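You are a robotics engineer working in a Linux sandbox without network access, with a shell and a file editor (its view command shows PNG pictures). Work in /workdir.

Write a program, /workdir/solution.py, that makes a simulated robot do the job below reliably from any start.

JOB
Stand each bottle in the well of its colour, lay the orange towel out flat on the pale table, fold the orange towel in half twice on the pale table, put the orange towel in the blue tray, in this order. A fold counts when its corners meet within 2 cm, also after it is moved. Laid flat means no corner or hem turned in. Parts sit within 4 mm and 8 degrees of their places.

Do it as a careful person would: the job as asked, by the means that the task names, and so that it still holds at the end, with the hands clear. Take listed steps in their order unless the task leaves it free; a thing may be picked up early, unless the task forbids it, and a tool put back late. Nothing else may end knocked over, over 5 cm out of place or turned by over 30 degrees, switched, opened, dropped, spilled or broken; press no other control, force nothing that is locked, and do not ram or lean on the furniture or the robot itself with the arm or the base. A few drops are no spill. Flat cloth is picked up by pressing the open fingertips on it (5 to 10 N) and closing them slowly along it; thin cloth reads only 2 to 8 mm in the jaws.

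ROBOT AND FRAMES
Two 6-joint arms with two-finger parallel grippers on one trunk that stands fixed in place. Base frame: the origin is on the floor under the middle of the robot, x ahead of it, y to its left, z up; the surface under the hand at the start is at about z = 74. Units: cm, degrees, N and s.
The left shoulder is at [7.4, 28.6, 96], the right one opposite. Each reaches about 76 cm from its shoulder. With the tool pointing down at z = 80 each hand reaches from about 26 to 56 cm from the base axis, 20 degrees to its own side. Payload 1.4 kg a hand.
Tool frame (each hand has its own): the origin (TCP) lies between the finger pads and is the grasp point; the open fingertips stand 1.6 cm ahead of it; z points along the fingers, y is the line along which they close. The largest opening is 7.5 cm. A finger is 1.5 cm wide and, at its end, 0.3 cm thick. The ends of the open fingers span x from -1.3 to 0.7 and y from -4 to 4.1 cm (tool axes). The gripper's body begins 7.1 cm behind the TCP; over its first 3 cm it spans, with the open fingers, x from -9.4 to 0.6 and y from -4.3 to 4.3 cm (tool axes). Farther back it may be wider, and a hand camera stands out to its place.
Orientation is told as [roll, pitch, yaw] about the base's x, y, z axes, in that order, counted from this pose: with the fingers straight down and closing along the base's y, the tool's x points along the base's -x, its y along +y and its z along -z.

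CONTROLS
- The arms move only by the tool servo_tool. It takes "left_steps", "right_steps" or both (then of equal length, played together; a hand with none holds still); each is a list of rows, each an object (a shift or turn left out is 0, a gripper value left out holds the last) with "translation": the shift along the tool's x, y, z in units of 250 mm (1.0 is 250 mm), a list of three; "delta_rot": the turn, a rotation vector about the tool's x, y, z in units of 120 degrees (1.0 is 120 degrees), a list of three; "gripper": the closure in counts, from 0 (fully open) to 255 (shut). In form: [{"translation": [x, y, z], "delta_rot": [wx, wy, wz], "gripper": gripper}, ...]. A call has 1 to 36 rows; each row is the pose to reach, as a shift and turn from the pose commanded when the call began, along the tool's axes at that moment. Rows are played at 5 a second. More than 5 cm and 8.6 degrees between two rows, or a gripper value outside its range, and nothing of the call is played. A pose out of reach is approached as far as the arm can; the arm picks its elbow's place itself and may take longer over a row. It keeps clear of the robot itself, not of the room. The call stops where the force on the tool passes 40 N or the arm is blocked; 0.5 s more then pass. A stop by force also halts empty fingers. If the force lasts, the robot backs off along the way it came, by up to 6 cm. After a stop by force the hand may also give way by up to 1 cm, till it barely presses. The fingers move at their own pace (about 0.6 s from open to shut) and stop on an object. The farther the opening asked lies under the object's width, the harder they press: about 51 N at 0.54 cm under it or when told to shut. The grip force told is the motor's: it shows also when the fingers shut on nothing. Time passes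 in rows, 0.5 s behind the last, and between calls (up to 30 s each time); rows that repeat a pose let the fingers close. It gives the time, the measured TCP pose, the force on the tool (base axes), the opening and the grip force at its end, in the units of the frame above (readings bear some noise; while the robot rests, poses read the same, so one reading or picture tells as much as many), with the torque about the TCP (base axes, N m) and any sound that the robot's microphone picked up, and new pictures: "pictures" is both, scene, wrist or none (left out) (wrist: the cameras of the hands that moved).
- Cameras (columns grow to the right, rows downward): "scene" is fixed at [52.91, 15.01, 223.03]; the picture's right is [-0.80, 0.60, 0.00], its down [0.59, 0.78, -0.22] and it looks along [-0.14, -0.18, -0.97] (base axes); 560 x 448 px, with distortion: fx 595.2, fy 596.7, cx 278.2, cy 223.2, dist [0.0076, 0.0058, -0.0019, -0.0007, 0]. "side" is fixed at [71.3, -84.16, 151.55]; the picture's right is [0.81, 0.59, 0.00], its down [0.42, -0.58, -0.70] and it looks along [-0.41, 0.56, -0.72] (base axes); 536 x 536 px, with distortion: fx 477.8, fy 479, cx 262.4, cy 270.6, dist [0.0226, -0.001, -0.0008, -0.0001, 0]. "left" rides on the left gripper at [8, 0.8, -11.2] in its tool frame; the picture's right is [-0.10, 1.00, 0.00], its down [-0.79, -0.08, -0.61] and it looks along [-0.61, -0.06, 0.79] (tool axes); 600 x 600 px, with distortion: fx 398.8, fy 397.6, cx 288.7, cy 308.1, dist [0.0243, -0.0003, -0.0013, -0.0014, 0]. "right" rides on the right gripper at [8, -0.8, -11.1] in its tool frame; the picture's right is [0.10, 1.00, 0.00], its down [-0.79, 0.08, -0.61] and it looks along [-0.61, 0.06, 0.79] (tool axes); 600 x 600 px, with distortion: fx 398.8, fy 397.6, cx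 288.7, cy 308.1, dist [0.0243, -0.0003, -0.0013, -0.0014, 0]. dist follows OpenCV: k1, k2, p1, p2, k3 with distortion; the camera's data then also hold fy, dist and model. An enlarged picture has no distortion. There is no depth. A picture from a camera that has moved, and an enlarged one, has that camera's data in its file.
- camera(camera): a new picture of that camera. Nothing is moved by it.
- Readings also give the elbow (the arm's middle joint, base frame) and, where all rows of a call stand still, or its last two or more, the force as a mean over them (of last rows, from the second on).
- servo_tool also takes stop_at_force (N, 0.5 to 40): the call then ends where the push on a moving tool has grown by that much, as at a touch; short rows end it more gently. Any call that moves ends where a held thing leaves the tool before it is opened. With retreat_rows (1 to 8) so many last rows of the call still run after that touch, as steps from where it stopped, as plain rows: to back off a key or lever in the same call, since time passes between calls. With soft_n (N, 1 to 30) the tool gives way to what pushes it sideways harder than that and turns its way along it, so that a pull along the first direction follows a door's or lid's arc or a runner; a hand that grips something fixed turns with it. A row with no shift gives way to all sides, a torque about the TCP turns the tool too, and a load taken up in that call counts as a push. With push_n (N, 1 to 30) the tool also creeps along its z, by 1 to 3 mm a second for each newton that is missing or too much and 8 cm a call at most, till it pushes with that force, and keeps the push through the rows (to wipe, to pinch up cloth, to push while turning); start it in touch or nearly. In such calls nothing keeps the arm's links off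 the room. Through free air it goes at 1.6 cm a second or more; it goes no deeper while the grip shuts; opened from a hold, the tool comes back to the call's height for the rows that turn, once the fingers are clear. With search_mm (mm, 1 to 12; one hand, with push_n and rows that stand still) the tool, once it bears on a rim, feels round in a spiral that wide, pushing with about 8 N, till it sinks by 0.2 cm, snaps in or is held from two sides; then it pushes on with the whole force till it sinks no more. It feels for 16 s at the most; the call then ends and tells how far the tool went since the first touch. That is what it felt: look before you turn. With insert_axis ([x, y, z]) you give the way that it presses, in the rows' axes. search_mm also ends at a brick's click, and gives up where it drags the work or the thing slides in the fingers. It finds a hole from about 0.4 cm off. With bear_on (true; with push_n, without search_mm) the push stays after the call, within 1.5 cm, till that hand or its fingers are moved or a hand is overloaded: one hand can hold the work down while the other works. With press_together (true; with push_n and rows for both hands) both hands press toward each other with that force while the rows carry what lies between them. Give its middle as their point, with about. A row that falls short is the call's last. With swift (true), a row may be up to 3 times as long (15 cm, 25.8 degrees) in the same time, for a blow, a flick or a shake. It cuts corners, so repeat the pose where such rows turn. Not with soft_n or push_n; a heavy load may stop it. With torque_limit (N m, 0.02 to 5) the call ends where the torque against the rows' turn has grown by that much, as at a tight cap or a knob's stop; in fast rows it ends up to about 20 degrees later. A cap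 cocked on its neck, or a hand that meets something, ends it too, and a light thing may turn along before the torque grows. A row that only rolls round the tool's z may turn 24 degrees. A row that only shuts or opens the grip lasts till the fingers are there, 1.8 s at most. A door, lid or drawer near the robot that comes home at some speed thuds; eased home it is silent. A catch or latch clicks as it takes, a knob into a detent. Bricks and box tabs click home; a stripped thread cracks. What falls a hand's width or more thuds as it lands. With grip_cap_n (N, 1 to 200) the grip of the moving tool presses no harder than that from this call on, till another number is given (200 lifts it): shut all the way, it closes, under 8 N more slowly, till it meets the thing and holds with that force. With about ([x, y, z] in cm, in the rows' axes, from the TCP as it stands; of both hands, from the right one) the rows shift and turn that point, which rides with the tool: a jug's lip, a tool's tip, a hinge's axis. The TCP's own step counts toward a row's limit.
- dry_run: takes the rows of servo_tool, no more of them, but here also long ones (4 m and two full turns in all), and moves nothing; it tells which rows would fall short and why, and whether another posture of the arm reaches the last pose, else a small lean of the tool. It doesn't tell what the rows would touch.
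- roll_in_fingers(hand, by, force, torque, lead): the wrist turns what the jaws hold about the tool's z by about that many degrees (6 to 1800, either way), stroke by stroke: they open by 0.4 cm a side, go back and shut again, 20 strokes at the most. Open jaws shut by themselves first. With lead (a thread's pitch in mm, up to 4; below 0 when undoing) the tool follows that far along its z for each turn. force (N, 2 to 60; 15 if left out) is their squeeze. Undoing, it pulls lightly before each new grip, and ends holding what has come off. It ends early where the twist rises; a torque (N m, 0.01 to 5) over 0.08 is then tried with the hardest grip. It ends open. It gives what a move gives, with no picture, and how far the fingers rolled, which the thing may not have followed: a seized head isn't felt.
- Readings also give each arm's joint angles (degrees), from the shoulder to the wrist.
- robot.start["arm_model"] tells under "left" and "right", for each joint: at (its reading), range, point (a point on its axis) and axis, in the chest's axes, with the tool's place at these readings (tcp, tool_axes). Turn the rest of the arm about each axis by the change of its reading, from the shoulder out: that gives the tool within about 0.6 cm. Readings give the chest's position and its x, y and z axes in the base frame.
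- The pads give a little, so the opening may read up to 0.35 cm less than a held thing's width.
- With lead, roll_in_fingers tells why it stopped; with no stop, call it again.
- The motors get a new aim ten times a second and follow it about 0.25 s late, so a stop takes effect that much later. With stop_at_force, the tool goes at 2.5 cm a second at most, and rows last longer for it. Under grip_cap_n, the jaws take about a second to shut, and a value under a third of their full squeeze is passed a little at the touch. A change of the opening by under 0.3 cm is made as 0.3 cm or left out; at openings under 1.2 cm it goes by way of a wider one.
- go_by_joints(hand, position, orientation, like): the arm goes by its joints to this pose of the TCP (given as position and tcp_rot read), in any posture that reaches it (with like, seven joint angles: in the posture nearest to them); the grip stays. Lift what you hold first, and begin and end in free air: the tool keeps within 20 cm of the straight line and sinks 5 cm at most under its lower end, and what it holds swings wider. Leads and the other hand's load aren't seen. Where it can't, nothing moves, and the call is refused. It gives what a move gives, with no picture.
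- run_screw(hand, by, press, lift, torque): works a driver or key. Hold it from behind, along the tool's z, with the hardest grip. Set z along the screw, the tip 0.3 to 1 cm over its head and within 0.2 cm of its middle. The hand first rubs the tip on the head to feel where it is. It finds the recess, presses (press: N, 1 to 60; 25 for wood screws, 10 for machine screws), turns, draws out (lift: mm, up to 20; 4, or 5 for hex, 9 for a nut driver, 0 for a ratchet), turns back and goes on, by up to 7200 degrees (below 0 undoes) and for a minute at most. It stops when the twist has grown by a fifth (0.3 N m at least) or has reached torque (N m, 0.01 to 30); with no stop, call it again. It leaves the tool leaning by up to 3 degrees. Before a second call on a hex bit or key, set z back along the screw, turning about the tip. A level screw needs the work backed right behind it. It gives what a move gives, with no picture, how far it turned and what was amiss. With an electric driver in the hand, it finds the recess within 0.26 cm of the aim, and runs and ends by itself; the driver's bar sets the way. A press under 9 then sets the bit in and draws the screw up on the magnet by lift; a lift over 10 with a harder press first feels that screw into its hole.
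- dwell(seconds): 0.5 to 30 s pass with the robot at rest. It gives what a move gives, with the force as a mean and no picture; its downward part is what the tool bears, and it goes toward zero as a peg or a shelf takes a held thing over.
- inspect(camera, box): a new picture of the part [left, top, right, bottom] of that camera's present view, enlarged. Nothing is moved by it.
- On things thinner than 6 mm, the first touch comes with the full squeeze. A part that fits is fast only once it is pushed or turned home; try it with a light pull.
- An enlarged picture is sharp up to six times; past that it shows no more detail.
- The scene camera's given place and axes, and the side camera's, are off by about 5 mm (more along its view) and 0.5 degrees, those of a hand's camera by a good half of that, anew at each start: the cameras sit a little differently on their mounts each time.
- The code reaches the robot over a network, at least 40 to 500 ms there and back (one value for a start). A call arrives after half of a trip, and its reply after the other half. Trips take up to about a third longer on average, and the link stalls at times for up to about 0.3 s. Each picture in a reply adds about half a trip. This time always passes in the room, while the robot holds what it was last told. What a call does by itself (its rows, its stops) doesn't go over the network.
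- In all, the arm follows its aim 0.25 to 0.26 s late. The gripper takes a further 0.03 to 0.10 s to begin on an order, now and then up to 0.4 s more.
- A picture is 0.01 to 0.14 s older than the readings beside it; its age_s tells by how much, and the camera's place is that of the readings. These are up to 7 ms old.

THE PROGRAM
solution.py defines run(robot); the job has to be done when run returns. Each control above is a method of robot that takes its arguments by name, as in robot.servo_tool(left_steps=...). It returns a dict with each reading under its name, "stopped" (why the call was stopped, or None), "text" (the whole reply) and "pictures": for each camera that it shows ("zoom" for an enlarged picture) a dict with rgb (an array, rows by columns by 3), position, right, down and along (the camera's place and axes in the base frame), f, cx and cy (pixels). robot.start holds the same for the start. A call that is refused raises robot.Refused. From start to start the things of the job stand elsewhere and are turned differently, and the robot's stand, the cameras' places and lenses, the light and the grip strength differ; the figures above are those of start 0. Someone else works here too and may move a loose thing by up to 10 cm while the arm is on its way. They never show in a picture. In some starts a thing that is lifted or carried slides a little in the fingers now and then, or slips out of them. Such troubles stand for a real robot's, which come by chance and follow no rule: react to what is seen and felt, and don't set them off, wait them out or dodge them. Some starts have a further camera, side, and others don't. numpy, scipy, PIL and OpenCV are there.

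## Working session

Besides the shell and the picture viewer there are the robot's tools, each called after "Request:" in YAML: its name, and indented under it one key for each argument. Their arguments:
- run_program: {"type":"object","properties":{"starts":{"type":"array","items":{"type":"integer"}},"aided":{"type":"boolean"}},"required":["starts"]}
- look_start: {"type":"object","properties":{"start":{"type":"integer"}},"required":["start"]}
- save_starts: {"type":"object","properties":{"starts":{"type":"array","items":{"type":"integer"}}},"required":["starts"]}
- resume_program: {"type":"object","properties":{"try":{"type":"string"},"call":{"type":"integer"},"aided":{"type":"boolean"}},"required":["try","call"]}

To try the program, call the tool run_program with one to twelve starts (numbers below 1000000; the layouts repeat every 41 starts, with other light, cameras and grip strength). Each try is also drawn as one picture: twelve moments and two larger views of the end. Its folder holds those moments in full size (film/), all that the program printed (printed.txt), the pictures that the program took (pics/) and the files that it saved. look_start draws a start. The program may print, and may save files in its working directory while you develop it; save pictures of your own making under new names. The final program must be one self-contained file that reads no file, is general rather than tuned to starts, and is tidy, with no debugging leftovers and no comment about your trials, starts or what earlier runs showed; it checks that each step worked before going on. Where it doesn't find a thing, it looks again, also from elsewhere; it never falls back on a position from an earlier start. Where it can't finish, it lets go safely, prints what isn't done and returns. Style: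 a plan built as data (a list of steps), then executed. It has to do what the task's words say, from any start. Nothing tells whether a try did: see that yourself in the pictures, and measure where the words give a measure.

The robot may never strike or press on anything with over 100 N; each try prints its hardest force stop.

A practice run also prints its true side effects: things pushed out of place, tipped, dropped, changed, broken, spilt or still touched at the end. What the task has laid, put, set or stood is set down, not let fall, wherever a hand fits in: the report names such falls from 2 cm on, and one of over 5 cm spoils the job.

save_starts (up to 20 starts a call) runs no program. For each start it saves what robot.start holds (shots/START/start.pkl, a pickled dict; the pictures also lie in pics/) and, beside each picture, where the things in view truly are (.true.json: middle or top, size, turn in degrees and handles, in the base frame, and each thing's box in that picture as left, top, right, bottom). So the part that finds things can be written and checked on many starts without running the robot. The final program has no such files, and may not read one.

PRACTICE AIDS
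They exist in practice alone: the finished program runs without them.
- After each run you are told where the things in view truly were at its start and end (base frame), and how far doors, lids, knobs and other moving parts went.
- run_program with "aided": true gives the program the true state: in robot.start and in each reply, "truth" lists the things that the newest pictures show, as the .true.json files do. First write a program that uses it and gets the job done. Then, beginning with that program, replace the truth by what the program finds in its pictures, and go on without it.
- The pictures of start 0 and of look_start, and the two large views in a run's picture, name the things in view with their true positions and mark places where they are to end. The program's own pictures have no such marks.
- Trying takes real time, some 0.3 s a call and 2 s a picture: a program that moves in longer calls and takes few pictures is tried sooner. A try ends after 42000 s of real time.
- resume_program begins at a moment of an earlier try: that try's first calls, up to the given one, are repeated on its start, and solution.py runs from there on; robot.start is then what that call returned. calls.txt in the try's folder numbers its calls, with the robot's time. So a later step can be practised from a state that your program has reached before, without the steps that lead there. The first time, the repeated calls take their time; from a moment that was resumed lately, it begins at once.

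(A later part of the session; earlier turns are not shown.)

Request:
run_program:
  starts: [139,140,141,142,143,144,145,146,147,148,149,150]
  aided: false

```text
start 139: the program ran to its end; ended at 852 s after 473 calls; force stops 1, the hardest at 48 N; side effects: none; picture: runs/097_start139/film.png
truly, at the start (base frame, cm): white bottle holder middle [44.5, 27.6, 76.3], turned -96.0 degrees; green treatment bottle middle [25.0, 21.9, 75.4], turned 84.0 degrees; blue treatment bottle middle [36.9, 38.2, 78.9], turned 95.0 degrees; yellow treatment bottle middle [36.0, 11.4, 75.4], turned -6.0 degrees; purple treatment bottle middle [25.0, 33.1, 75.4], turned -97.0 degrees; red treatment bottle middle [35.9, 27.7, 78.9], turned -109.0 degrees; orange towel middle [43.4, -6.2, 76.3], its own corners [[52.7, -7.5, 74.3], [47.9, 3.2, 74.3], [41.2, 6.9, 74.3], [31.7, -15.5, 74.4]], 29% lying open; pale table top [55.0, -24.3, 74.0], turned 90.0 degrees; towel tray top [44.2, -51.7, 74.4], turned -94.0 degrees; small project board middle [39.5, 28.1, 74.4], turned -96.0 degrees
truly, at the end (base frame, cm): white bottle holder middle [44.5, 27.6, 76.3], turned -96.0 degrees; green treatment bottle middle [45.3, 37.0, 79.4], turned -124.0 degrees; blue treatment bottle middle [44.8, 32.5, 79.4], turned 73.0 degrees; yellow treatment bottle middle [44.6, 27.4, 79.4], turned -80.0 degrees; purple treatment bottle middle [43.9, 22.8, 79.4], turned 41.0 degrees; red treatment bottle middle [43.6, 18.2, 79.4], turned -131.0 degrees; orange towel middle [43.2, -48.3, 75.5], its own corners [[57.9, -43.9, 75.3], [29.1, -41.2, 75.8], [29.0, -41.5, 74.7], [58.0, -43.7, 74.7]], 28% lying open; pale table top [55.0, -24.3, 74.0], turned 90.0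 degrees; towel tray top [43.2, -51.1, 74.4], turned -96.0 degrees; blue tray middle [43.2, -51.1, 75.7], turned -96.0 degrees; small project board middle [39.5, 28.1, 74.4], turned -96.0 degrees
stand each bottle in its well: stopped in row 9 (left hand): the held thing left the tool; the commanded pose is now the measured one
stand each bottle in its well: stopped in row 4 (left hand): the held thing left the tool; the commanded pose is now the measured one
stand each bottle in its well: stopped in row 18 (left hand): the held thing left the tool; the commanded pose is now the measured one
stand each bottle in its well: stopped in row 1 (left hand): the held thing left the tool; the commanded pose is now the measured one
lay the towel out flat: no tip of the towel is in reach
The job is done.

start 140: the program ran to its end; ended at 2870 s after 1229 calls; force stops 3, the hardest at 51 N; side effects: none; picture: runs/097_start140/film.png
truly, at the start (base frame, cm): white bottle holder middle [37.5, 29.3, 76.3], turned -98.0 degrees; green treatment bottle middle [24.3, 21.9, 78.9], turned 172.0 degrees; blue treatment bottle middle [32.2, 48.5, 75.4], turned 169.0 degrees; yellow treatment bottle middle [31.6, 28.9, 78.9], turned 94.0 degrees; purple treatment bottle middle [19.5, 37.9, 75.4], turned 79.0 degrees; red treatment bottle middle [19.8, 45.7, 75.4], turned -104.0 degrees; orange towel middle [38.1, -8.9, 76.2], its own corners [[47.1, -9.6, 74.3], [41.1, 1.4, 74.3], [32.4, 3.1, 77.9], [28.3, -19.1, 74.3]], 29% lying open; pale table top [50.0, -19.2, 74.0], turned 90.0 degrees; towel tray top [36.3, -46.2, 74.4], turned -106.0 degrees; small project board middle [32.6, 30.0, 74.4], turned -98.0 degrees; blue tray middle [36.3, -46.2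, 75.7], turned -106.0 degrees
truly, at the end (base frame, cm): white bottle holder middle [37.5, 29.3, 76.3], turned -98.0 degrees; green treatment bottle middle [38.9, 38.8, 79.4], turned -149.0 degrees; blue treatment bottle middle [38.2, 33.9, 79.4], turned -143.0 degrees; yellow treatment bottle middle [37.5, 29.3, 79.4], turned 89.0 degrees; purple treatment bottle middle [37.0, 24.4, 79.4], turned 51.0 degrees; red treatment bottle middle [36.2, 19.7, 79.4], turned 82.0 degrees; orange towel middle [37.3, -43.4, 75.6], its own corners [[24.7, -34.6, 74.7], [52.8, -42.3, 74.7], [52.8, -42.1, 75.3], [25.0, -33.8, 75.4]], 27% lying open; pale table top [50.0, -19.2, 74.0], turned 90.0 degrees; towel tray top [36.6, -46.0, 74.4], turned -106.0 degrees; blue tray middle [36.6, -46.0, 75.7], turned -106.0 degrees; small project board middle [32.6, 30.0, 74.4], turned -98.0 degrees
lay the towel out flat: out of reach
lay the towel out flat: a pinch missed the cloth, or a layer of it
lay the towel out flat: no tip of the towel is in reach
lay the towel out flat: no tip of the towel is in reach
lay the towel out flat: no tip of the towel is in reach
The job is done.

start 141: the program ran to its end; ended at 946 s after 447 calls; force stops 13, the hardest at 54 N; side effects: none; picture: runs/097_start141/film.png
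truly, at the start (base frame, cm): white bottle holder middle [35.8, 23.0, 76.3], turned 87.0 degrees; green treatment bottle middle [19.3, 13.7, 75.4], turned 92.0 degrees; blue treatment bottle middle [22.1, 35.2, 75.4], turned 6.0 degrees; yellow treatment bottle middle [27.0, 4.9, 78.9], turned -140.0 degrees; purple treatment bottle middle [26.7, 24.6, 78.9], turned 30.0 degrees; red treatment bottle middle [28.4, 10.5, 78.9], turned 60.0 degrees; orange towel middle [40.0, -17.4, 76.2], its own corners [[49.5, -16.5, 74.3], [41.9, -6.8, 74.3], [33.6, -4.4, 74.3], [30.3, -27.2, 74.4]], 31% lying open; pale table top [50.0, -34.2, 74.0], turned 90.0 degrees; towel tray top [40.9, -53.8, 74.4], turned -99.0 degrees; small project board middle [32.7, 17.7, 74.4], turned -88.0 degrees; blue tray middle [40.9, -53.8, 75.7], turned -99.0 degrees
truly, at the end (base frame, cm): white bottle holder middle [35.8, 23.0, 76.3], turned 87.0 degrees; green treatment bottle middle [35.0, 13.3, 79.4], turned 11.0 degrees; blue treatment bottle middle [35.4, 18.2, 79.4], turned 42.0 degrees; yellow treatment bottle middle [35.6, 23.0, 79.4], turned -110.0 degrees; purple treatment bottle middle [36.0, 27.8, 79.4], turned 43.0 degrees; red treatment bottle middle [36.2, 32.4, 79.4], turned 57.0 degrees; orange towel middle [41.3, -51.2, 75.7], its own corners [[28.3, -44.0, 75.2], [56.7, -48.4, 74.7], [55.9, -47.4, 74.7], [27.0, -44.6, 75.3]], 27% lying open; pale table top [50.0, -34.2, 74.0], turned 90.0 degrees; towel tray top [40.5, -53.9, 74.4], turned -98.0 degrees; blue tray middle [40.5, -53.9, 75.7], turned -98.0 degrees; small project board middle [32.7, 17.7, 74.4], turned -88.0 degrees; folded teal t-shirt middle [32.9, -96.9, 76.9], turned -89.0 degrees; folded teal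 t-shirt middle [34.6, -96.4, 74.9], turned -91.0 degrees
lay the towel out flat: no tip of the towel is in reach
lay the towel out flat: stopped in row 5 (left hand): the force on the tool passed its limit at 40 N (the readings are from after the stop); the commanded pose is now the measured one
lay the towel out flat: stopped in row 3 (left hand): the force on the tool passed its limit at 40 N (the readings are from after the stop); the commanded pose is now the measured one
The job is done.

start 142: the program ran to its end; ended at 1592 s after 622 calls; force stops 0; side effects: none; picture: runs/097_start142/film.png
truly, at the start (base frame, cm): white bottle holder middle [39.9, 35.4, 76.3], turned 110.0 degrees; green treatment bottle middle [32.4, 27.6, 78.9], turned -84.0 degrees; blue treatment bottle middle [28.0, 43.0, 78.9], turned -161.0 degrees; yellow treatment bottle middle [33.0, 22.4, 78.9], turned -84.0 degrees; purple treatment bottle middle [31.9, 32.7, 78.9], turned -84.0 degrees; red treatment bottle middle [31.3, 37.9, 78.9], turned -84.0 degrees; orange towel middle [39.2, -9.4, 76.1], its own corners [[48.6, -11.6, 74.3], [43.7, -1.0, 74.3], [37.3, 3.9, 76.0], [25.1, -16.6, 74.5]], 31% lying open; pale table top [55.0, -19.2, 74.0], turned 90.0 degrees; towel tray top [43.2, -41.8, 74.4], turned -107.0 degrees; small project board middle [37.3, 33.3, 74.4], turned -84.0 degrees; blue tray middle [43.2, -41.8, 75.7], turned -107.0 degrees
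truly, at the end (base frame, cm): white bottle holder middle [39.9, 35.4, 76.3], turned 110.0 degrees; green treatment bottle middle [43.1, 26.5, 79.4], turned -94.0 degrees; blue treatment bottle middle [41.6, 31.0, 79.4], turned 158.0 degrees; yellow treatment bottle middle [39.9, 35.5, 79.4], turned -64.0 degrees; purple treatment bottle middle [38.3, 39.9, 79.4], turned -54.0 degrees; red treatment bottle middle [36.8, 44.4, 79.4], turned 141.0 degrees; orange towel middle [44.2, -38.5, 75.6], its own corners [[59.8, -37.9, 74.7], [31.4, -29.9, 74.7], [31.6, -30.1, 75.3], [59.7, -38.4, 75.2]], 27% lying open; pale table top [55.0, -19.2, 74.0], turned 90.0 degrees; towel tray top [43.1, -41.4, 74.4], turned -108.0 degrees; blue tray middle [43.1, -41.4, 75.7], turned -108.0 degrees; small project board middle [37.3, 33.3, 74.4], turned -84.0 degrees; folded teal t-shirt middle [37.9, -81.9, 76.9], turned -89.0 degrees; folded teal t-shirt middle [39.6, -81.4, 74.9], turned -91.0 degrees
stand each bottle in its well: stopped in row 1 (left hand): the held thing left the tool; the commanded pose is now the measured one
stand each bottle in its well: stopped in row 7 (left hand): the held thing left the tool; the commanded pose is now the measured one
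lay the towel out flat: stopped in row 6 (left hand): the held thing left the tool; the commanded pose is now the measured one
lay the towel out flat: no tip of the towel is in reach
The job is done.

start 143: the program ran to its end; ended at 898 s after 471 calls; force stops 1, the hardest at 40 N; side effects: none; picture: runs/097_start143/film.png
truly, at the start (base frame, cm): white bottle holder middle [40.9, 15.9, 76.3], turned -105.0 degrees; green treatment bottle middle [31.8, 24.8, 78.9], turned -127.0 degrees; blue treatment bottle middle [31.4, 37.1, 78.9], turned 108.0 degrees; yellow treatment bottle middle [29.3, 10.1, 75.4], turned 173.0 degrees; purple treatment bottle middle [21.1, 29.8, 75.4], turned 79.0 degrees; red treatment bottle middle [31.8, 30.8, 78.9], turned -135.0 degrees; orange towel middle [39.6, -14.1, 76.1], its own corners [[49.0, -13.9, 74.3], [41.8, -4.0, 74.3], [35.1, -0.5, 74.5], [26.5, -21.8, 74.5]], 29% lying open; pale table top [50.0, -24.2, 74.0], turned 90.0 degrees; towel tray top [39.8, -42.5, 74.4], turned -90.0 degrees; small project board middle [34.4, 27.4, 74.4], turned -97.0 degrees; blue tray middle [39.8, -42.5, 75.7], turned -90.0 degrees
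truly, at the end (base frame, cm): white bottle holder middle [41.0, 15.9, 76.3], turned -105.0 degrees; green treatment bottle middle [43.6, 25.1, 79.4], turned -125.0 degrees; blue treatment bottle middle [42.2, 20.6, 79.4], turned 66.0 degrees; yellow treatment bottle middle [40.8, 15.7, 79.4], turned -121.0 degrees; purple treatment bottle middle [39.8, 11.2, 79.4], turned 42.0 degrees; red treatment bottle middle [38.3, 6.6, 79.4], turned 180.0 degrees; orange towel middle [38.8, -39.5, 75.5], its own corners [[53.9, -34.8, 75.3], [24.7, -32.3, 75.5], [24.8, -32.2, 74.7], [53.8, -34.9, 74.7]], 29% lying open; pale table top [50.0, -24.2, 74.0], turned 90.0 degrees; towel tray top [38.8, -42.3, 74.4], turned -92.0 degrees; blue tray middle [38.8, -42.3, 75.7], turned -92.0 degrees; small project board middle [34.4, 27.4, 74.4], turned -97.0 degrees; folded teal t-shirt middle [32.9, -86.9, 76.9], turned -89.0 degrees; folded teal t-shirt middle [34.6, -86.4, 74.9], turned -91.0 degrees
stand each bottle in its well: the purple bottle is not where it was
stand each bottle in its well: the purple bottle has left the left hand
stand each bottle in its well: the bottle holder is not where it was
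lay the towel out flat: the towel's corners are out of reach
The job is done.

start 144: the program ran to its end; ended at 799 s after 429 calls; force stops 0; side effects: none; picture: runs/097_start144/film.png
truly, at the start (base frame, cm): white bottle holder middle [41.9, 33.9, 76.3], turned -77.0 degrees; green treatment bottle middle [22.6, 25.5, 75.4], turned -90.0 degrees; blue treatment bottle middle [40.1, 8.4, 75.4], turned -177.0 degrees; yellow treatment bottle middle [28.6, 7.5, 75.5], turned 178.0 degrees; purple treatment bottle middle [34.3, 29.0, 78.9], turned 178.0 degrees; red treatment bottle middle [23.2, 28.5, 75.4], turned -87.0 degrees; orange towel middle [36.3, -16.3, 76.1], its own corners [[46.0, -18.7, 74.3], [41.2, -8.0, 74.3], [35.1, -2.6, 74.3], [22.8, -23.5, 74.4]], 32% lying open; pale table top [55.0, -29.2, 74.0], turned 90.0 degrees; towel tray top [35.7, -43.8, 74.4], turned -78.0 degrees; blue tray middle [35.7, -43.8, 75.7], turned -78.0 degrees; small project board middle [38.0, 25.3, 74.4], turned -88.0 degrees
truly, at the end (base frame, cm): white bottle holder middle [41.9, 33.9, 76.3], turned -77.0 degrees; green treatment bottle middle [39.9, 43.2, 79.4], turned 123.0 degrees; blue treatment bottle middle [41.0, 38.6, 79.4], turned -107.0 degrees; yellow treatment bottle middle [42.1, 33.8, 79.4], turned 75.0 degrees; purple treatment bottle middle [43.1, 29.3, 79.4], turned 175.0 degrees; red treatment bottle middle [44.1, 24.4, 79.4], turned 13.0 degrees; orange towel middle [35.4, -39.9, 75.7], its own corners [[48.6, -33.2, 75.3], [20.9, -38.6, 74.8], [20.7, -39.3, 74.7], [48.9, -32.5, 74.7]], 27% lying open; pale table top [55.0, -29.2, 74.0], turned 90.0 degrees; towel tray top [35.8, -42.8, 74.4],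 turned -80.0 degrees; blue tray middle [35.8, -42.8, 75.7], turned -80.0 degrees; small project board middle [38.0, 25.3, 74.4], turned -88.0 degrees
stand each bottle in its well: stopped in row 4 (left hand): the held thing left the tool; the commanded pose is now the measured one
stand each bottle in its well: the green bottle lies where no hand can take it
stand each bottle in its well: stopped in row 4 (left hand): the held thing left the tool; the commanded pose is now the measured one
lay the towel out flat: no tip of the towel is in reach
The job is done.

start 145: the program ran to its end; ended at 1779 s after 796 calls; force stops 0; side effects: none; picture: runs/097_start145/film.png
truly, at the start (base frame, cm): white bottle holder middle [39.7, 33.8, 76.3], turned 101.0 degrees; green treatment bottle middle [32.6, 8.0, 78.9], turned -40.0 degrees; blue treatment bottle middle [30.3, 32.9, 78.9], turned 127.0 degrees; yellow treatment bottle middle [30.7, 22.9, 78.9], turned 11.0 degrees; purple treatment bottle middle [42.0, 14.0, 78.9], turned -60.0 degrees; red treatment bottle middle [23.6, 14.7, 75.4], turned 90.0 degrees; orange towel middle [42.7, -13.0, 76.3], its own corners [[52.0, -13.4, 74.3], [46.7, -2.8, 74.3], [36.7, -0.6, 77.9], [33.2, -24.0, 74.3]], 27% lying open; pale table top [55.0, -29.2, 74.0], turned 90.0 degrees; towel tray top [44.6, -51.5, 74.4], turned -110.0 degrees; small project board middle [37.1, 20.6, 74.4], turned -90.0 degrees; blue tray middle [44.6, -51.5, 75.7], turned -110.0 degrees
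truly, at the end (base frame, cm): white bottle holder middle [39.7, 33.8, 76.3], turned 101.0 degrees; green treatment bottle middle [41.6, 24.6, 80.0], turned -18.0 degrees; blue treatment bottle middle [40.5, 29.3, 79.7], turned 123.0 degrees; yellow treatment bottle middle [39.8, 34.1, 79.4], turned 36.0 degrees; purple treatment bottle middle [38.8, 38.7, 79.0], turned -20.0 degrees; red treatment bottle middle [37.9, 43.6, 78.7], turned -33.0 degrees; orange towel middle [47.4, -48.7, 75.6], its own corners [[36.1, -38.6, 74.7], [62.0, -50.4, 74.8], [62.8, -50.5, 75.5], [36.6, -37.8, 75.5]], 27% lying open; pale table top [55.0, -29.2, 74.0], turned 90.0 degrees; towel tray top [46.0, -50.9, 74.4], turned -116.0 degrees; small project board middle [37.1, 20.6, 74.4], turned -90.0 degrees; blue tray middle [46.0, -50.9, 75.7], turned -116.0 degrees
lay the towel out flat: the towel's corners are out of reach
lay the towel out flat: the left hand missed the hanging towel's end
lay the towel out flat: out of reach
lay the towel out flat: the left hand missed the hanging towel's end
The job is done.

start 146: the program ran to its end; ended at 494 s after 303 calls; force stops 0; side effects: none; picture: runs/097_start146/film.png
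truly, at the start (base frame, cm): white bottle holder middle [44.9, 12.0, 76.3], turned 101.0 degrees; green treatment bottle middle [24.0, 18.5, 75.4], turned 84.0 degrees; blue treatment bottle middle [34.3, 27.2, 78.9], turned 164.0 degrees; yellow treatment bottle middle [28.8, 11.3, 78.9], turned 88.0 degrees; purple treatment bottle middle [35.2, 13.5, 78.9], turned 137.0 degrees; red treatment bottle middle [23.3, 26.6, 75.4], turned -91.0 degrees; orange towel middle [47.0, -17.9, 76.4], its own corners [[56.3, -18.4, 74.3], [50.3, -8.3, 74.3], [41.7, -5.5, 76.6], [36.8, -27.6, 74.4]], 27% lying open; pale table top [55.0, -34.3, 74.0], turned 90.0 degrees; towel tray top [37.5, -57.2, 74.4], turned -109.0 degrees; small project board middle [37.8, 14.7, 74.4], turned -94.0 degrees; blue tray middle [37.5, -57.2, 75.7], turned -109.0 degrees
truly, at the end (base frame, cm): white bottle holder middle [44.9, 12.0, 76.3], turned 101.0 degrees; green treatment bottle middle [46.9, 2.5, 79.4], turned -49.0 degrees; blue treatment bottle middle [45.7, 7.4, 79.4], turned 130.0 degrees; yellow treatment bottle middle [44.8, 11.8, 79.4], turned 101.0 degrees; purple treatment bottle middle [43.8, 16.7, 79.4], turned 147.0 degrees; red treatment bottle middle [43.0, 21.5, 79.4], turned 146.0 degrees; orange towel middle [37.5, -54.4, 75.6], its own corners [[53.1, -55.6, 75.2], [26.4, -44.5, 75.2], [25.7, -44.6, 74.7], [52.8, -54.9, 74.7]], 27% lying open; pale table top [55.0, -34.3, 74.0], turned 90.0 degrees; towel tray top [36.4, -56.5, 74.4], turned -112.0 degrees; blue tray middle [36.4, -56.5, 75.7], turned -112.0 degrees; small project board middle [37.8, 14.7, 74.4], turned -94.0 degrees
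The job is done.

start 147: the program ran to its end; ended at 543 s after 308 calls; force stops 0; side effects: none; picture: runs/097_start147/film.png
truly, at the start (base frame, cm): white bottle holder middle [45.7, 13.1, 76.3], turned 102.0 degrees; green treatment bottle middle [46.9, 30.3, 78.9], turned 97.0 degrees; blue treatment bottle middle [24.8, 24.9, 75.4], turned 87.0 degrees; yellow treatment bottle middle [35.4, 34.4, 78.9], turned -10.0 degrees; purple treatment bottle middle [34.8, 29.0, 78.9], turned -81.0 degrees; red treatment bottle middle [30.2, 18.9, 78.9], turned 81.0 degrees; orange towel middle [47.3, -17.3, 76.4], its own corners [[56.1, -16.3, 74.3], [48.5, -6.7, 74.3], [46.3, -6.0, 76.0], [36.9, -27.5, 74.4]], 25% lying open; pale table top [55.0, -29.2, 74.0], turned 90.0 degrees; towel tray top [44.3, -46.4, 74.4], turned -89.0 degrees; small project board middle [38.8, 22.9, 74.4], turned -93.0 degrees; blue tray middle [44.3, -46.4, 75.7], turned -89.0 degrees
truly, at the end (base frame, cm): white bottle holder middle [45.7, 13.1, 76.3], turned 102.0 degrees; green treatment bottle middle [47.5, 3.8, 79.4], turned 62.0 degrees; blue treatment bottle middle [46.6, 8.2, 79.4], turned -63.0 degrees; yellow treatment bottle middle [45.6, 13.1, 79.4], turned -47.0 degrees; purple treatment bottle middle [44.7, 17.9, 79.4], turned -103.0 degrees; red treatment bottle middle [43.9, 22.5, 79.4], turned 105.0 degrees; orange towel middle [43.6, -43.9, 75.5], its own corners [[58.1, -38.5, 75.2], [28.9, -38.4, 75.6], [28.6, -38.8, 74.7], [57.8, -38.5, 74.7]], 28% lying open; pale table top [55.0, -29.2, 74.0], turned 90.0 degrees; towel tray top [43.2, -46.2, 74.4], turned -91.0 degrees; blue tray middle [43.2, -46.2, 75.7], turned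 -91.0 degrees; small project board middle [38.8, 22.9, 74.4], turned -93.0 degrees
The job is done.

start 148: the program ran to its end; ended at 711 s after 339 calls; force stops 0; side effects: none; picture: runs/097_start148/film.png
truly, at the start (base frame, cm): white bottle holder middle [39.8, 26.2, 76.3], turned -88.0 degrees; green treatment bottle middle [30.5, 34.9, 78.9], turned -8.0 degrees; blue treatment bottle middle [21.0, 14.1, 75.4], turned -83.0 degrees; yellow treatment bottle middle [32.0, 15.0, 78.9], turned -72.0 degrees; purple treatment bottle middle [20.4, 27.3, 75.4], turned 93.0 degrees; red treatment bottle middle [30.1, 25.8, 78.9], turned 69.0 degrees; orange towel middle [33.2, -14.8, 76.2], its own corners [[42.5, -13.6, 74.3], [34.8, -4.2, 74.3], [26.6, -3.5, 77.4], [23.4, -24.1, 74.5]], 30% lying open; pale table top [50.0, -24.3, 74.0], turned 90.0 degrees; towel tray top [40.6, -44.9, 74.4], turned -103.0 degrees; small project board middle [34.9, 26.1, 74.4], turned -88.0 degrees; blue tray middle [40.6, -44.9, 75.7], turned -103.0 degrees
truly, at the end (base frame, cm): white bottle holder middle [39.8, 26.2, 76.3], turned -88.0 degrees; green treatment bottle middle [39.7, 36.0, 79.4], turned -10.0 degrees; blue treatment bottle middle [39.7, 31.0, 79.4], turned 106.0 degrees; yellow treatment bottle middle [39.7, 26.4, 79.4], turned -56.0 degrees; purple treatment bottle middle [40.1, 21.5, 79.4], turned -58.0 degrees; red treatment bottle middle [40.2, 16.8, 79.4], turned 56.0 degrees; orange towel middle [41.6, -41.4, 75.7], its own corners [[28.4, -34.0, 74.8], [57.1, -40.4, 75.2], [56.7, -39.6, 74.7], [30.3, -35.9, 74.9]], 26% lying open; pale table top [50.0, -24.3, 74.0], turned 90.0 degrees; towel tray top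 [40.6, -44.2, 74.4], turned -104.0 degrees
The job is done.

start 149: the program ran to its end; ended at 1232 s after 575 calls; force stops 0; side effects: none; picture: runs/097_start149/film.png
truly, at the start (base frame, cm): white bottle holder middle [38.1, 20.2, 76.3], turned -87.0 degrees; green treatment bottle middle [19.2, 27.8, 75.4], turned -87.0 degrees; blue treatment bottle middle [27.1, 30.1, 78.9], turned -87.0 degrees; yellow treatment bottle middle [31.0, 19.7, 78.9], turned -12.0 degrees; purple treatment bottle middle [29.5, 13.8, 78.9], turned 177.0 degrees; red treatment bottle middle [27.2, 8.6, 78.9], turned 5.0 degrees; orange towel middle [36.3, -28.0, 76.7], its own corners [[45.1, -30.3, 74.3], [40.6, -19.2, 74.3], [34.9, -14.8, 74.3], [25.7, -39.2, 74.7]], 28% lying open; pale table top [50.0, -34.3, 74.0], turned 90.0 degrees; towel tray top [33.5, -46.3, 74.4], turned -109.0 degrees; small project board middle [33.1, 20.0, 74.4], turned -87.0 degrees; blue tray middle [33.5, -46.3, 75.7], turned -109.0 degrees
truly, at the end (base frame, cm): white bottle holder middle [38.1, 20.2, 76.3], turned -87.0 degrees; green treatment bottle middle [37.7, 29.7, 79.4], turned -87.0 degrees; blue treatment bottle middle [37.9, 25.0, 79.4], turned -100.0 degrees; yellow treatment bottle middle [38.2, 20.0, 79.4], turned 21.0 degrees; purple treatment bottle middle [38.4, 15.4, 79.4], turned -165.0 degrees; red treatment bottle middle [38.7, 10.6, 79.4], turned 7.0 degrees; orange towel middle [33.8, -43.2, 75.7], its own corners [[21.6, -33.9, 74.7], [48.8, -43.1, 74.7], [49.0, -43.4, 75.2], [22.3, -33.4, 75.3]], 26% lying open; pale table top [50.0, -34.3, 74.0], turned 90.0 degrees; towel tray top [32.2, -45.6, 74.4], turned -111.0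 degrees; blue tray middle [32.2, -45.6, 75.7], turned -111.0 degrees; small project board middle [33.1, 20.0, 74.4], turned -87.0 degrees
lay the towel out flat: no tip of the towel is in reach
lay the towel out flat: stopped in row 10 (left hand): the held thing left the tool; the commanded pose is now the measured one
lay the towel out flat: stopped in row 3 (left hand): the held thing left the tool; the commanded pose is now the measured one
The job is done.

start 150: the program crashed; ended at 141 s after 108 calls; force stops 0; side effects: none; picture: runs/097_start150/film.png
truly, at the start (base frame, cm): white bottle holder middle [44.4, 26.0, 76.3], turned -80.0 degrees; green treatment bottle middle [29.1, 31.2, 78.9], turned 153.0 degrees; blue treatment bottle middle [33.4, 50.6, 75.4], turned -1.0 degrees; yellow treatment bottle middle [31.9, 25.5, 78.9], turned 108.0 degrees; purple treatment bottle middle [23.8, 46.1, 75.4], turned 82.0 degrees; red treatment bottle middle [36.5, 35.4, 78.9], turned -89.0 degrees; orange towel middle [41.8, -8.2, 76.1], its own corners [[51.3, -9.9, 74.3], [45.9, 0.8, 74.3], [40.3, 4.2, 76.9], [29.7, -17.7, 74.4]], 29% lying open; pale table top [55.0, -19.2, 74.0], turned 90.0 degrees; towel tray top [37.2, -36.5, 74.4], turned -114.0 degrees; small project board middle [37.5, 32.0, 74.4], turned -90.0 degrees; blue tray middle [37.2, -36.5, 75.7], turned -114.0 degrees
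truly, at the end (base frame, cm): white bottle holder middle [44.4, 26.0, 76.3], turned -80.0 degrees; green treatment bottle middle [29.1, 31.2, 78.9], turned 153.0 degrees; blue treatment bottle middle [33.4, 50.6, 75.4], turned -1.0 degrees; yellow treatment bottle middle [31.9, 25.5, 78.9], turned 108.0 degrees; purple treatment bottle middle [23.8, 46.1, 75.4], turned 82.0 degrees; red treatment bottle middle [36.5, 35.4, 78.9], turned -89.0 degrees; orange towel middle [41.8, -8.2, 76.1], its own corners [[51.3, -9.9, 74.3], [45.9, 0.8, 74.3], [40.3, 4.2, 76.9], [29.7, -17.7, 74.4]], 29% lying open; pale table top [55.0, -19.2, 74.0], turned 90.0 degrees; towel tray top [37.2, -36.5, 74.4], turned -114.0 degrees; small project board middle [37.5, 32.0, 74.4], turned -90.0 degrees; blue tray middle [37.2, -36.5, 75.7], turned -114.0 degrees
calibrate the arms and the cameras: the hand cameras could not be matched to the scene camera
calibrate the arms and the cameras: the hand cameras could not be matched to the scene camera
calibrate the arms and the cameras: the hand cameras could not be matched to the scene camera
Traceback (most recent call last):
  File "solution.py", line 2794, in run
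    if step.needs in undone or not carry_out(rig, room, step):
                                   ~~~~~~~~~^^^^^^^^^^^^^^^^^
  File "solution.py", line 2778, in carry_out
    if spent or step.needs and not carry_out(rig, room, step.needs):
                                   ~~~~~~~~~^^^^^^^^^^^^^^^^^^^^^^^
  File "solution.py", line 2776, in carry_out
    while not step.done(room):
              ~~~~~~~~~^^^^^^
  File "solution.py", line 2643, in tray_is_near
    return (is_quartered(room) and tray_is_at(room, before_towel(room, 16, -2), 9)
            ~~~~~~~~~~~~^^^^^^
  File "solution.py", line 2605, in is_quartered
    return (any(has_size(room, *sides, STRIP_RAGGEDNESS)
            ~~~^^^^^^^^^^^^^^^^^^^^^^^^^^^^^^^^^^^^^^^^^
  File "solution.py", line 2605, in <genexpr>
    return (any(has_size(room, *sides, STRIP_RAGGEDNESS)
                ~~~~~~~~^^^^^^^^^^^^^^^^^^^^^^^^^^^^^^^^
  File "solution.py", line 2594, in has_size
    sheet = fit_sheet(room.towel)
  File "solution.py", line 1731, in fit_sheet
    facing = (cv2.minAreaRect(outline.points[:, :2].astype(np.float32))[2] + 45) % 90 - 45
                              ^^^^^^^^^^^^^^
AttributeError: 'NoneType' object has no attribute 'points'
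```

```bash
cd /workdir; ls runs/097_start150/pics/*.png | xargs -n1 basename | head -32 | tr '\n' ' '; cat runs/097_start150/pics/000_scene.json; echo; sed -n 1,72p src/p3_calibrate.py | grep -v '#dbg'; grep -n "def wooden" -A8 src/p4_see.py; python3 - <<'E'
import cv2,glob,numpy as np
fs=sorted(glob.glob('/workdir/runs/097_start150/pics/*.png'))[2:14]
ims=[cv2.putText(cv2.resize(cv2.imread(f),(440,400)),f.split('/')[-1],(5,20),0,0.6,(0,255,0),2) for f in fs]
cv2.imwrite('/workdir/viz/a.jpg',np.vstack([np.hstack(ims[i:i+4]) for i in (0,4,8)]))
E
```

```text
000_left.png 000_right.png 000_scene.png 000_side.png 004_zoom.png 005_zoom.png 006_zoom.png 007_zoom.png 009_left.png 011_right.png 013_left.png 014_right.png 017_left.png 018_right.png 020_left.png 021_right.png 024_left.png 025_right.png 028_left.png 029_right.png 031_left.png 032_right.png 035_left.png 036_right.png 038_left.png 039_right.png 042_left.png 043_right.png 047_zoom.png 048_zoom.png 049_zoom.png 050_zoom.png {"position": [25.15, -10.62, 198.34], "right": [0.4146, -0.91, 0.0], "down": [-0.899, -0.4095, -0.1555], "along": [0.1415, 0.0645, -0.9878], "f": 412.5, "cx": 278.2, "cy": 223.2, "fy": 413.6, "dist": [0.0076, 0.0058, -0.0019, -0.0007, 0], "model": "radial", "age_s": 0.022}
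# ---------------------------------------------------------------- calibration

GRAIN_GRID = Grid((16, -45), (88, 55), 0.125)
WOOD = np.array([170.0, 140.0, 98.0])
# Reach from the shoulder, swing toward the middle, height, lean and spin of the hands.
CALIBRATION_STATIONS = [(29, 30, 94, -5, 55), (41, 20, 91, -6, 45), (57, 15, 95, 35, -10),
                        (42, 18, 92, 15, -65), (31, 15, 96, 10, -20)]


def wood_grain(view, reach=300.0):
    """The bare table in a view from above: its grain, where that shows, and its colour."""
    flat = view.from_above(view.rgb, GRAIN_GRID).astype(np.float32)
    soft = blurred(flat, 1.5) + 1
    red, yellow = np.log(soft[..., 0] / soft[..., 1]), np.log(soft[..., 1] / soft[..., 2])
    bare = (soft[..., 1] > 25) & (red > 0.03) & (red < 0.5) & (yellow > 0.12) & (yellow < 0.85)
    bare &= hull_mask(bare.shape, GRAIN_GRID.pixel(view.pose.p + circle(reach)))
    if bare.sum() < 100:
        return 0 * red, bare, None
    bare &= (abs(red - np.median(red[bare])) < 0.1) & (abs(yellow - np.median(yellow[bare])) < 0.2)
    colour = np.median(soft[bare], axis=0)
    bare = morph(bare, cv2.MORPH_ERODE, 3)

    def mean(image, sigma):
        return blurred(image * bare, sigma) / (blurred(bare, sigma) + 1e-4)

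    light = np.log(flat.mean(2) + 5)
    grain = mean(light, 0.9) - mean(light, 3)
    return bare * grain / np.sqrt(mean(grain ** 2, 5) + 1e-5), bare, colour


def match_grain(chart, view, search):
    """Pairs of table points: where the view puts a patch of grain, and where the chart has it."""
    half = 20
    grain, bare, _ = wood_grain(view, 1.5 * (view.pose.p[2] - TABLE_Z))
    usable = cv2.blur((bare & (chart != 0)).astype(np.float32), (2 * half + 1,) * 2) > 0.75
    wide = half + search
    pairs = []
    for i, j in itertools.product(*(range(wide, n - wide, 24) for n in chart.shape)):
        if not usable[i, j]:
            continue
        score = cv2.matchTemplate(chart[i - wide:i + wide + 1, j - wide:j + wide + 1],
                                  grain[i - half:i + half + 1, j - half:j + half + 1],
                                  cv2.TM_CCOEFF_NORMED)
        a, b = np.unravel_index(score.argmax(), score.shape)
        if score[a, b] > 0.4 and min(a, b) > 0 and max(a, b) < 2 * search:
            fine = [0.5 * (s[0] - s[2]) / (s[0] - 2 * s[1] + s[2] - 1e-9)
                    for s in (score[a - 1:a + 2, b], score[a, b - 1:b + 2])]
            pairs.append([(i, j), (i + a - search + fine[0], j + b - search + fine[1])])
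    return GRAIN_GRID.point(np.reshape(pairs, (-1, 2, 2)))


def locate_camera(chart, view):
    """The pose at which a hand camera's view fits the chart of the grain, or None."""
    view = View(view.rgb, view.K, view.pose)
    for search, tolerance, share in ((40, 0.3, 0.0), (10, 0.15, 0.3), (4, 0.15, 0.55)):
        pairs = match_grain(chart, view, search)
        if len(pairs) < 10:
            return None
        H, agree = cv2.findHomography(pairs[:, 0, :2], pairs[:, 1, :2], cv2.RANSAC, tolerance)
        if H is None or agree.sum() < max(8 + 20 * share, share * len(pairs)):
            return None
        pairs = pairs[agree[:, 0] > 0]

        def misfit(change):
            rays = (pairs[:, 0] - view.pose.p) @ turn_by(change[3:]).T
            eye = view.pose.p + change[:3]
            miss = eye + rays * (TABLE_Z - eye[2]) / rays[:, 2:] - pairs[:, 1]
            return np.r_[miss[:, :2].ravel() / 0.04, change / [1, 1, 1, 3, 3, 3]]

        change = least_squares(misfit, np.zeros(6), loss="soft_l1").x
        view.pose = Pose(view.pose.p + change[:3], turn_by(change[3:]) @ view.pose.R)
    return view.pose
54:def wooden(view):
55-    tints = tint(view)
56-    return ((abs(bearing(tints) - 65) < 25) & (abs(norm(tints) - 0.33) < 0.2)
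57-            & (view.rgb[..., 1] * view.balance[1] > 55) & ~coloured(view, "orange"))
58-
59-
60-def behind_plate(view):
61-    """Where a view shows the plate that bears the arms, with a margin."""
62-    pixels, plate = np.indices(view.rgb.shape[1::-1]).T, OWN_BODY[0]xargs: basename: terminated by signal 13
```

View /workdir/viz/a.jpg

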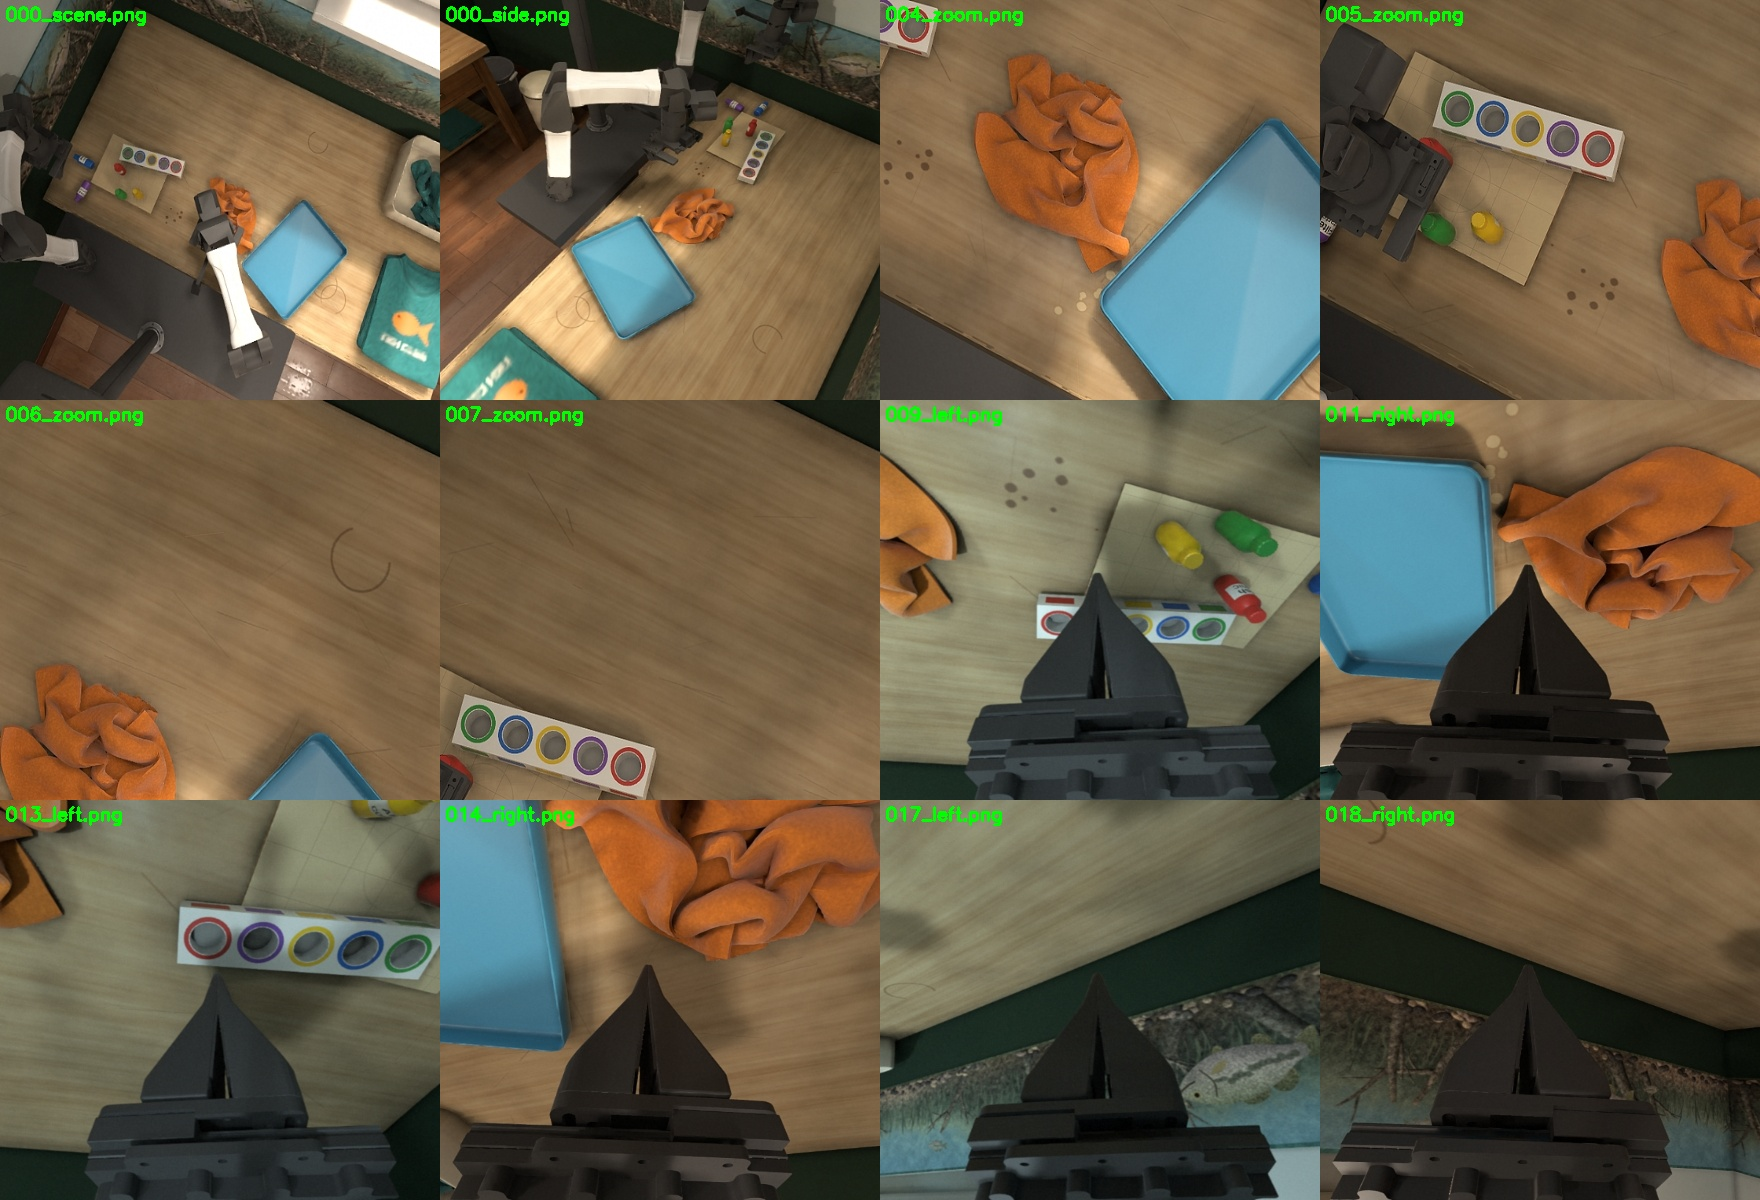

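Request:
save_starts:
  starts: [150]

```text
shots/150: start.pkl, pics/000_scene.true.json, pics/000_right.true.json, pics/000_left.true.json, pics/000_side.true.json
```

```bash
cd /workdir && python3 - <<'E'
import sys; sys.path.insert(0,'/workdir/dev')
from ed import *
sub('p3_calibrate','(red > 0.03)','(red > -0.12)')
sub('p9_job','''def carry_out(rig, room, step):''','''def is_done(room, step):
    """An outcome that cannot be judged, as of a thing that was never found, does not count."""
    with contextlib.suppress(Exception):
        return step.done(room)
    return False


def carry_out(rig, room, step):''')
sub('p9_job','while not step.done(room):','while not is_done(room, step):')
E
python3 dev/build.py all >/dev/null; python3 dev/build.py final; python3 dev/lint.py; cp solution.py final_099.py; diff final_097.py solution.py; cat src/res.py
cat > dev/gate.py <<'E'
import sys,glob,json,pickle,importlib.util,numpy as np,cv2
cv2.setNumThreads(1)
def mod(f):
    s=importlib.util.spec_from_file_location(f,f'/workdir/{f}.py'); m=importlib.util.module_from_spec(s); s.loader.exec_module(m); return m
old,new=mod('final_097'),mod('final_099')
def load(f): d=json.load(open(f[:-3]+'json')); d['rgb']=cv2.imread(f)[...,::-1]; return d
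for s in sys.argv[1:]:
    fs=sorted(glob.glob(f'/workdir/runs/097_start{s}/pics/0[0-2]?_*.png'))[4:18]; out=[]
    for m in (old,new):
        q=[m.View.of(load(f)) for f in fs[:4]]
        rig=type('R',(),dict(balance={},look_around=lambda s,*a:q.pop(0)))(); chart=m.chart_table(rig)
        out.append([(m.locate_camera(chart,m.View.of(load(f))),m.wood_grain(m.View.of(load(f)),45)[2]) for f in fs[4:]])
    both=[(a,b) for a,b in zip(*out) if a[0] and b[0]]
    print(s,[''.join('x' if p else '.' for p,_ in o) for o in out],'shift %.2f'%max(np.linalg.norm(a[0].p-b[0].p) for a,b in both),'colour %.1f'%max(abs(a[1]-b[1]).max() for a,b in both),'red L %.2f'%np.log(out[1][0][1][0]/out[1][0][1][1]),flush=True)
E
export OMP_NUM_THREADS=1; (timeout 60 python3 dev/gate.py 150 139 140 141 142 143 & timeout 60 python3 dev/gate.py 144 145 146 147 148 149; wait)
```

```text
2803 lines
undefined set()
744c744
<     bare = (soft[..., 1] > 25) & (red > 0.03) & (red < 0.5) & (yellow > 0.12) & (yellow < 0.85)
---
>     bare = (soft[..., 1] > 25) & (red > -0.12) & (red < 0.5) & (yellow > 0.12) & (yellow < 0.85)
2773a2774,2780
> def is_done(room, step):
>     """An outcome that cannot be judged, as of a thing that was never found, does not count."""
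>     with contextlib.suppress(Exception):
>         return step.done(room)
>     return False
> 
> 
2776c2783
<     while not step.done(room):
---
>     while not is_done(room, step):

import base64
def resumed_rig(robot):
    cal=pickle.loads(base64.b64decode('gASVJQMAAAAAAAB9lCiMBmVycm9yc5R9lCiMBGxlZnSUjBZudW1weS5fY29yZS5tdWx0aWFycmF5lIwMX3JlY29uc3RydWN0lJOUjAVudW1weZSMB25kYXJyYXmUk5RLAIWUQwFilIeUUpQoSwFLEIWUaAeMBWR0eXBllJOUjAJmOJSJiIeUUpQoSwOMATyUTk5OSv////9K/////0sAdJRiiUOAkeDdQ3CT7j+NBK1uqT3eP/DsZW9/N8o/6w5wYxtMAEB1O1Q121NgP3jMzGRg9uc/kyqC727shb/pI5OLJAPfP0pP/0jUzuU/OrZhNvC1wD9xKcVYkT/Bv6LEpaoCb64/piQp0kGhuj+3UQq22S/TP2zBfP+X6Lo/woPfF1Rfn7+UdJRijAVyaWdodJRoBmgJSwCFlGgLh5RSlChLAUsQhZRoE4lDgGQGEr8Kj/c/8YhYtUOF3b/EADBMz5TQvyaI7c6erI8/0K2L5PSSAMDEr+06O/Tzv5ILKUP5LbQ/dNFwUuwW3D9LrzhTFyPkPz+oUPB6QcA/wYpCStTstz8VCeqz2/2zv0P8oueSWLm/8T5WB3xqzb/rF+j9z13Jv+gYN/3eYKQ/lHSUYnWMBXNjZW5llGgGaAlLAIWUaAuHlFKUKEsBSwOFlGgTiUMYwlByrZ/IRUDEV+3G5MUmQNqa0FRwjmhAlHSUYmgGaAlLAIWUaAuHlFKUKEsBSwNLA4aUaBOJQ0gTMeipXPvtv7EpyvYR4tU/d3aP/ZnAsr/3ocXVwWDWPxCpqo3OUO0/R+xN/XUcyb8AAAAAAAAAAK8l5IOezcq/7uvAOSNK77+UdJRihpSMB2JhbGFuY2WUfZQoaB9oBmgJSwCFlGgLh5RSlChLAUsDhZRoE4lDGOXAQPOTxfM/PGyZS3Nw8z/7agyE5GrzP5R0lGJoA2gGaAlLAIWUaAuHlFKUKEsBSwOFlGgTiUMY/MdS6zhd8z8O243viOvzP4UxqUMU7PQ/lHSUYmgYaAZoCUsAhZRoC4eUUpQoSwFLA4WUaBOJQxjxxoYJFu/xP37SXfm2EPI/f7pn4VUp8j+UdJRidXUu'))
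    start=dict(robot.dwell(seconds=0.5));start['pictures']={}
    for c in ('left','right','scene'):
        o=robot.camera(camera=c);start['pictures'][c]=o['pictures'][c];_take_truth(o)
    class Proxy:
        def __getattr__(self,k): return start if k=='start' else getattr(robot,k)
    rig=Rig(Proxy());_S['n']=4
    for h,a in rig.arms.items(): a.errors=cal['errors'][h]
    rig.scene.pose=Pose(*cal['scene']);rig.balance=cal['balance'];save_cal(rig)
    return rig
150 ['.x.x.x.x.x', 'xxxxxxxxxx'] shift 0.01 colour 0.0 red L 0.03
144 ['xxxxx.xxxx', 'xxxxx.xxxx'] shift 0.04 colour 0.0 red L 0.17
139 ['xxxxxxxxxx', 'xxxxxxxxxx'] shift 0.14 colour 0.1 red L 0.23
145 ['xxxxxxxxxx', 'xxxxxxxxxx'] shift 0.08 colour 0.0 red L 0.25
140 ['xxxxxxxxxx', 'xxxxxxxxxx'] shift 0.01 colour 0.0 red L 0.19
146 ['xxxxxxxxxx', 'xxxxxxxxxx'] shift 0.01 colour 0.2 red L 0.23
141 ['xxxxxxxxxx', 'xxxxxxxxxx'] shift 0.04 colour 0.0 red L 0.18
147 ['xxxxx.xxxx', 'xxxxx.xxxx'] shift 0.01 colour 0.0 red L 0.16
142 ['xxxxxxxxxx', 'xxxxxxxxxx'] shift 0.00 colour 0.0 red L 0.23
148 ['xxxxxxxxxx', 'xxxxxxxxxx'] shift 0.15 colour 0.1 red L 0.18
143 ['xxxx.xxxxx', 'xxxx.xxxxx'] shift 0.08 colour 0.0 red L 0.26
149 ['xxxxxxxxxx', 'xxxxxxxxxx'] shift 0.14 colour 0.0 red L 0.23
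```

```bash
cd /workdir && cmp solution.py final_099.py && echo same && python3 -m py_compile solution.py && echo compiles && wc -l solution.py && diff final_097.py solution.py; grep -nE "open\(|imwrite|imread|pickle|truth" solution.py | head
```

```text
same
compiles
2803 solution.py
744c744
<     bare = (soft[..., 1] > 25) & (red > 0.03) & (red < 0.5) & (yellow > 0.12) & (yellow < 0.85)
---
>     bare = (soft[..., 1] > 25) & (red > -0.12) & (red < 0.5) & (yellow > 0.12) & (yellow < 0.85)
2773a2774,2780
> def is_done(room, step):
>     """An outcome that cannot be judged, as of a thing that was never found, does not count."""
>     with contextlib.suppress(Exception):
>         return step.done(room)
>     return False
> 
> 
2776c2783
<     while not step.done(room):
---
>     while not is_done(room, step):
```

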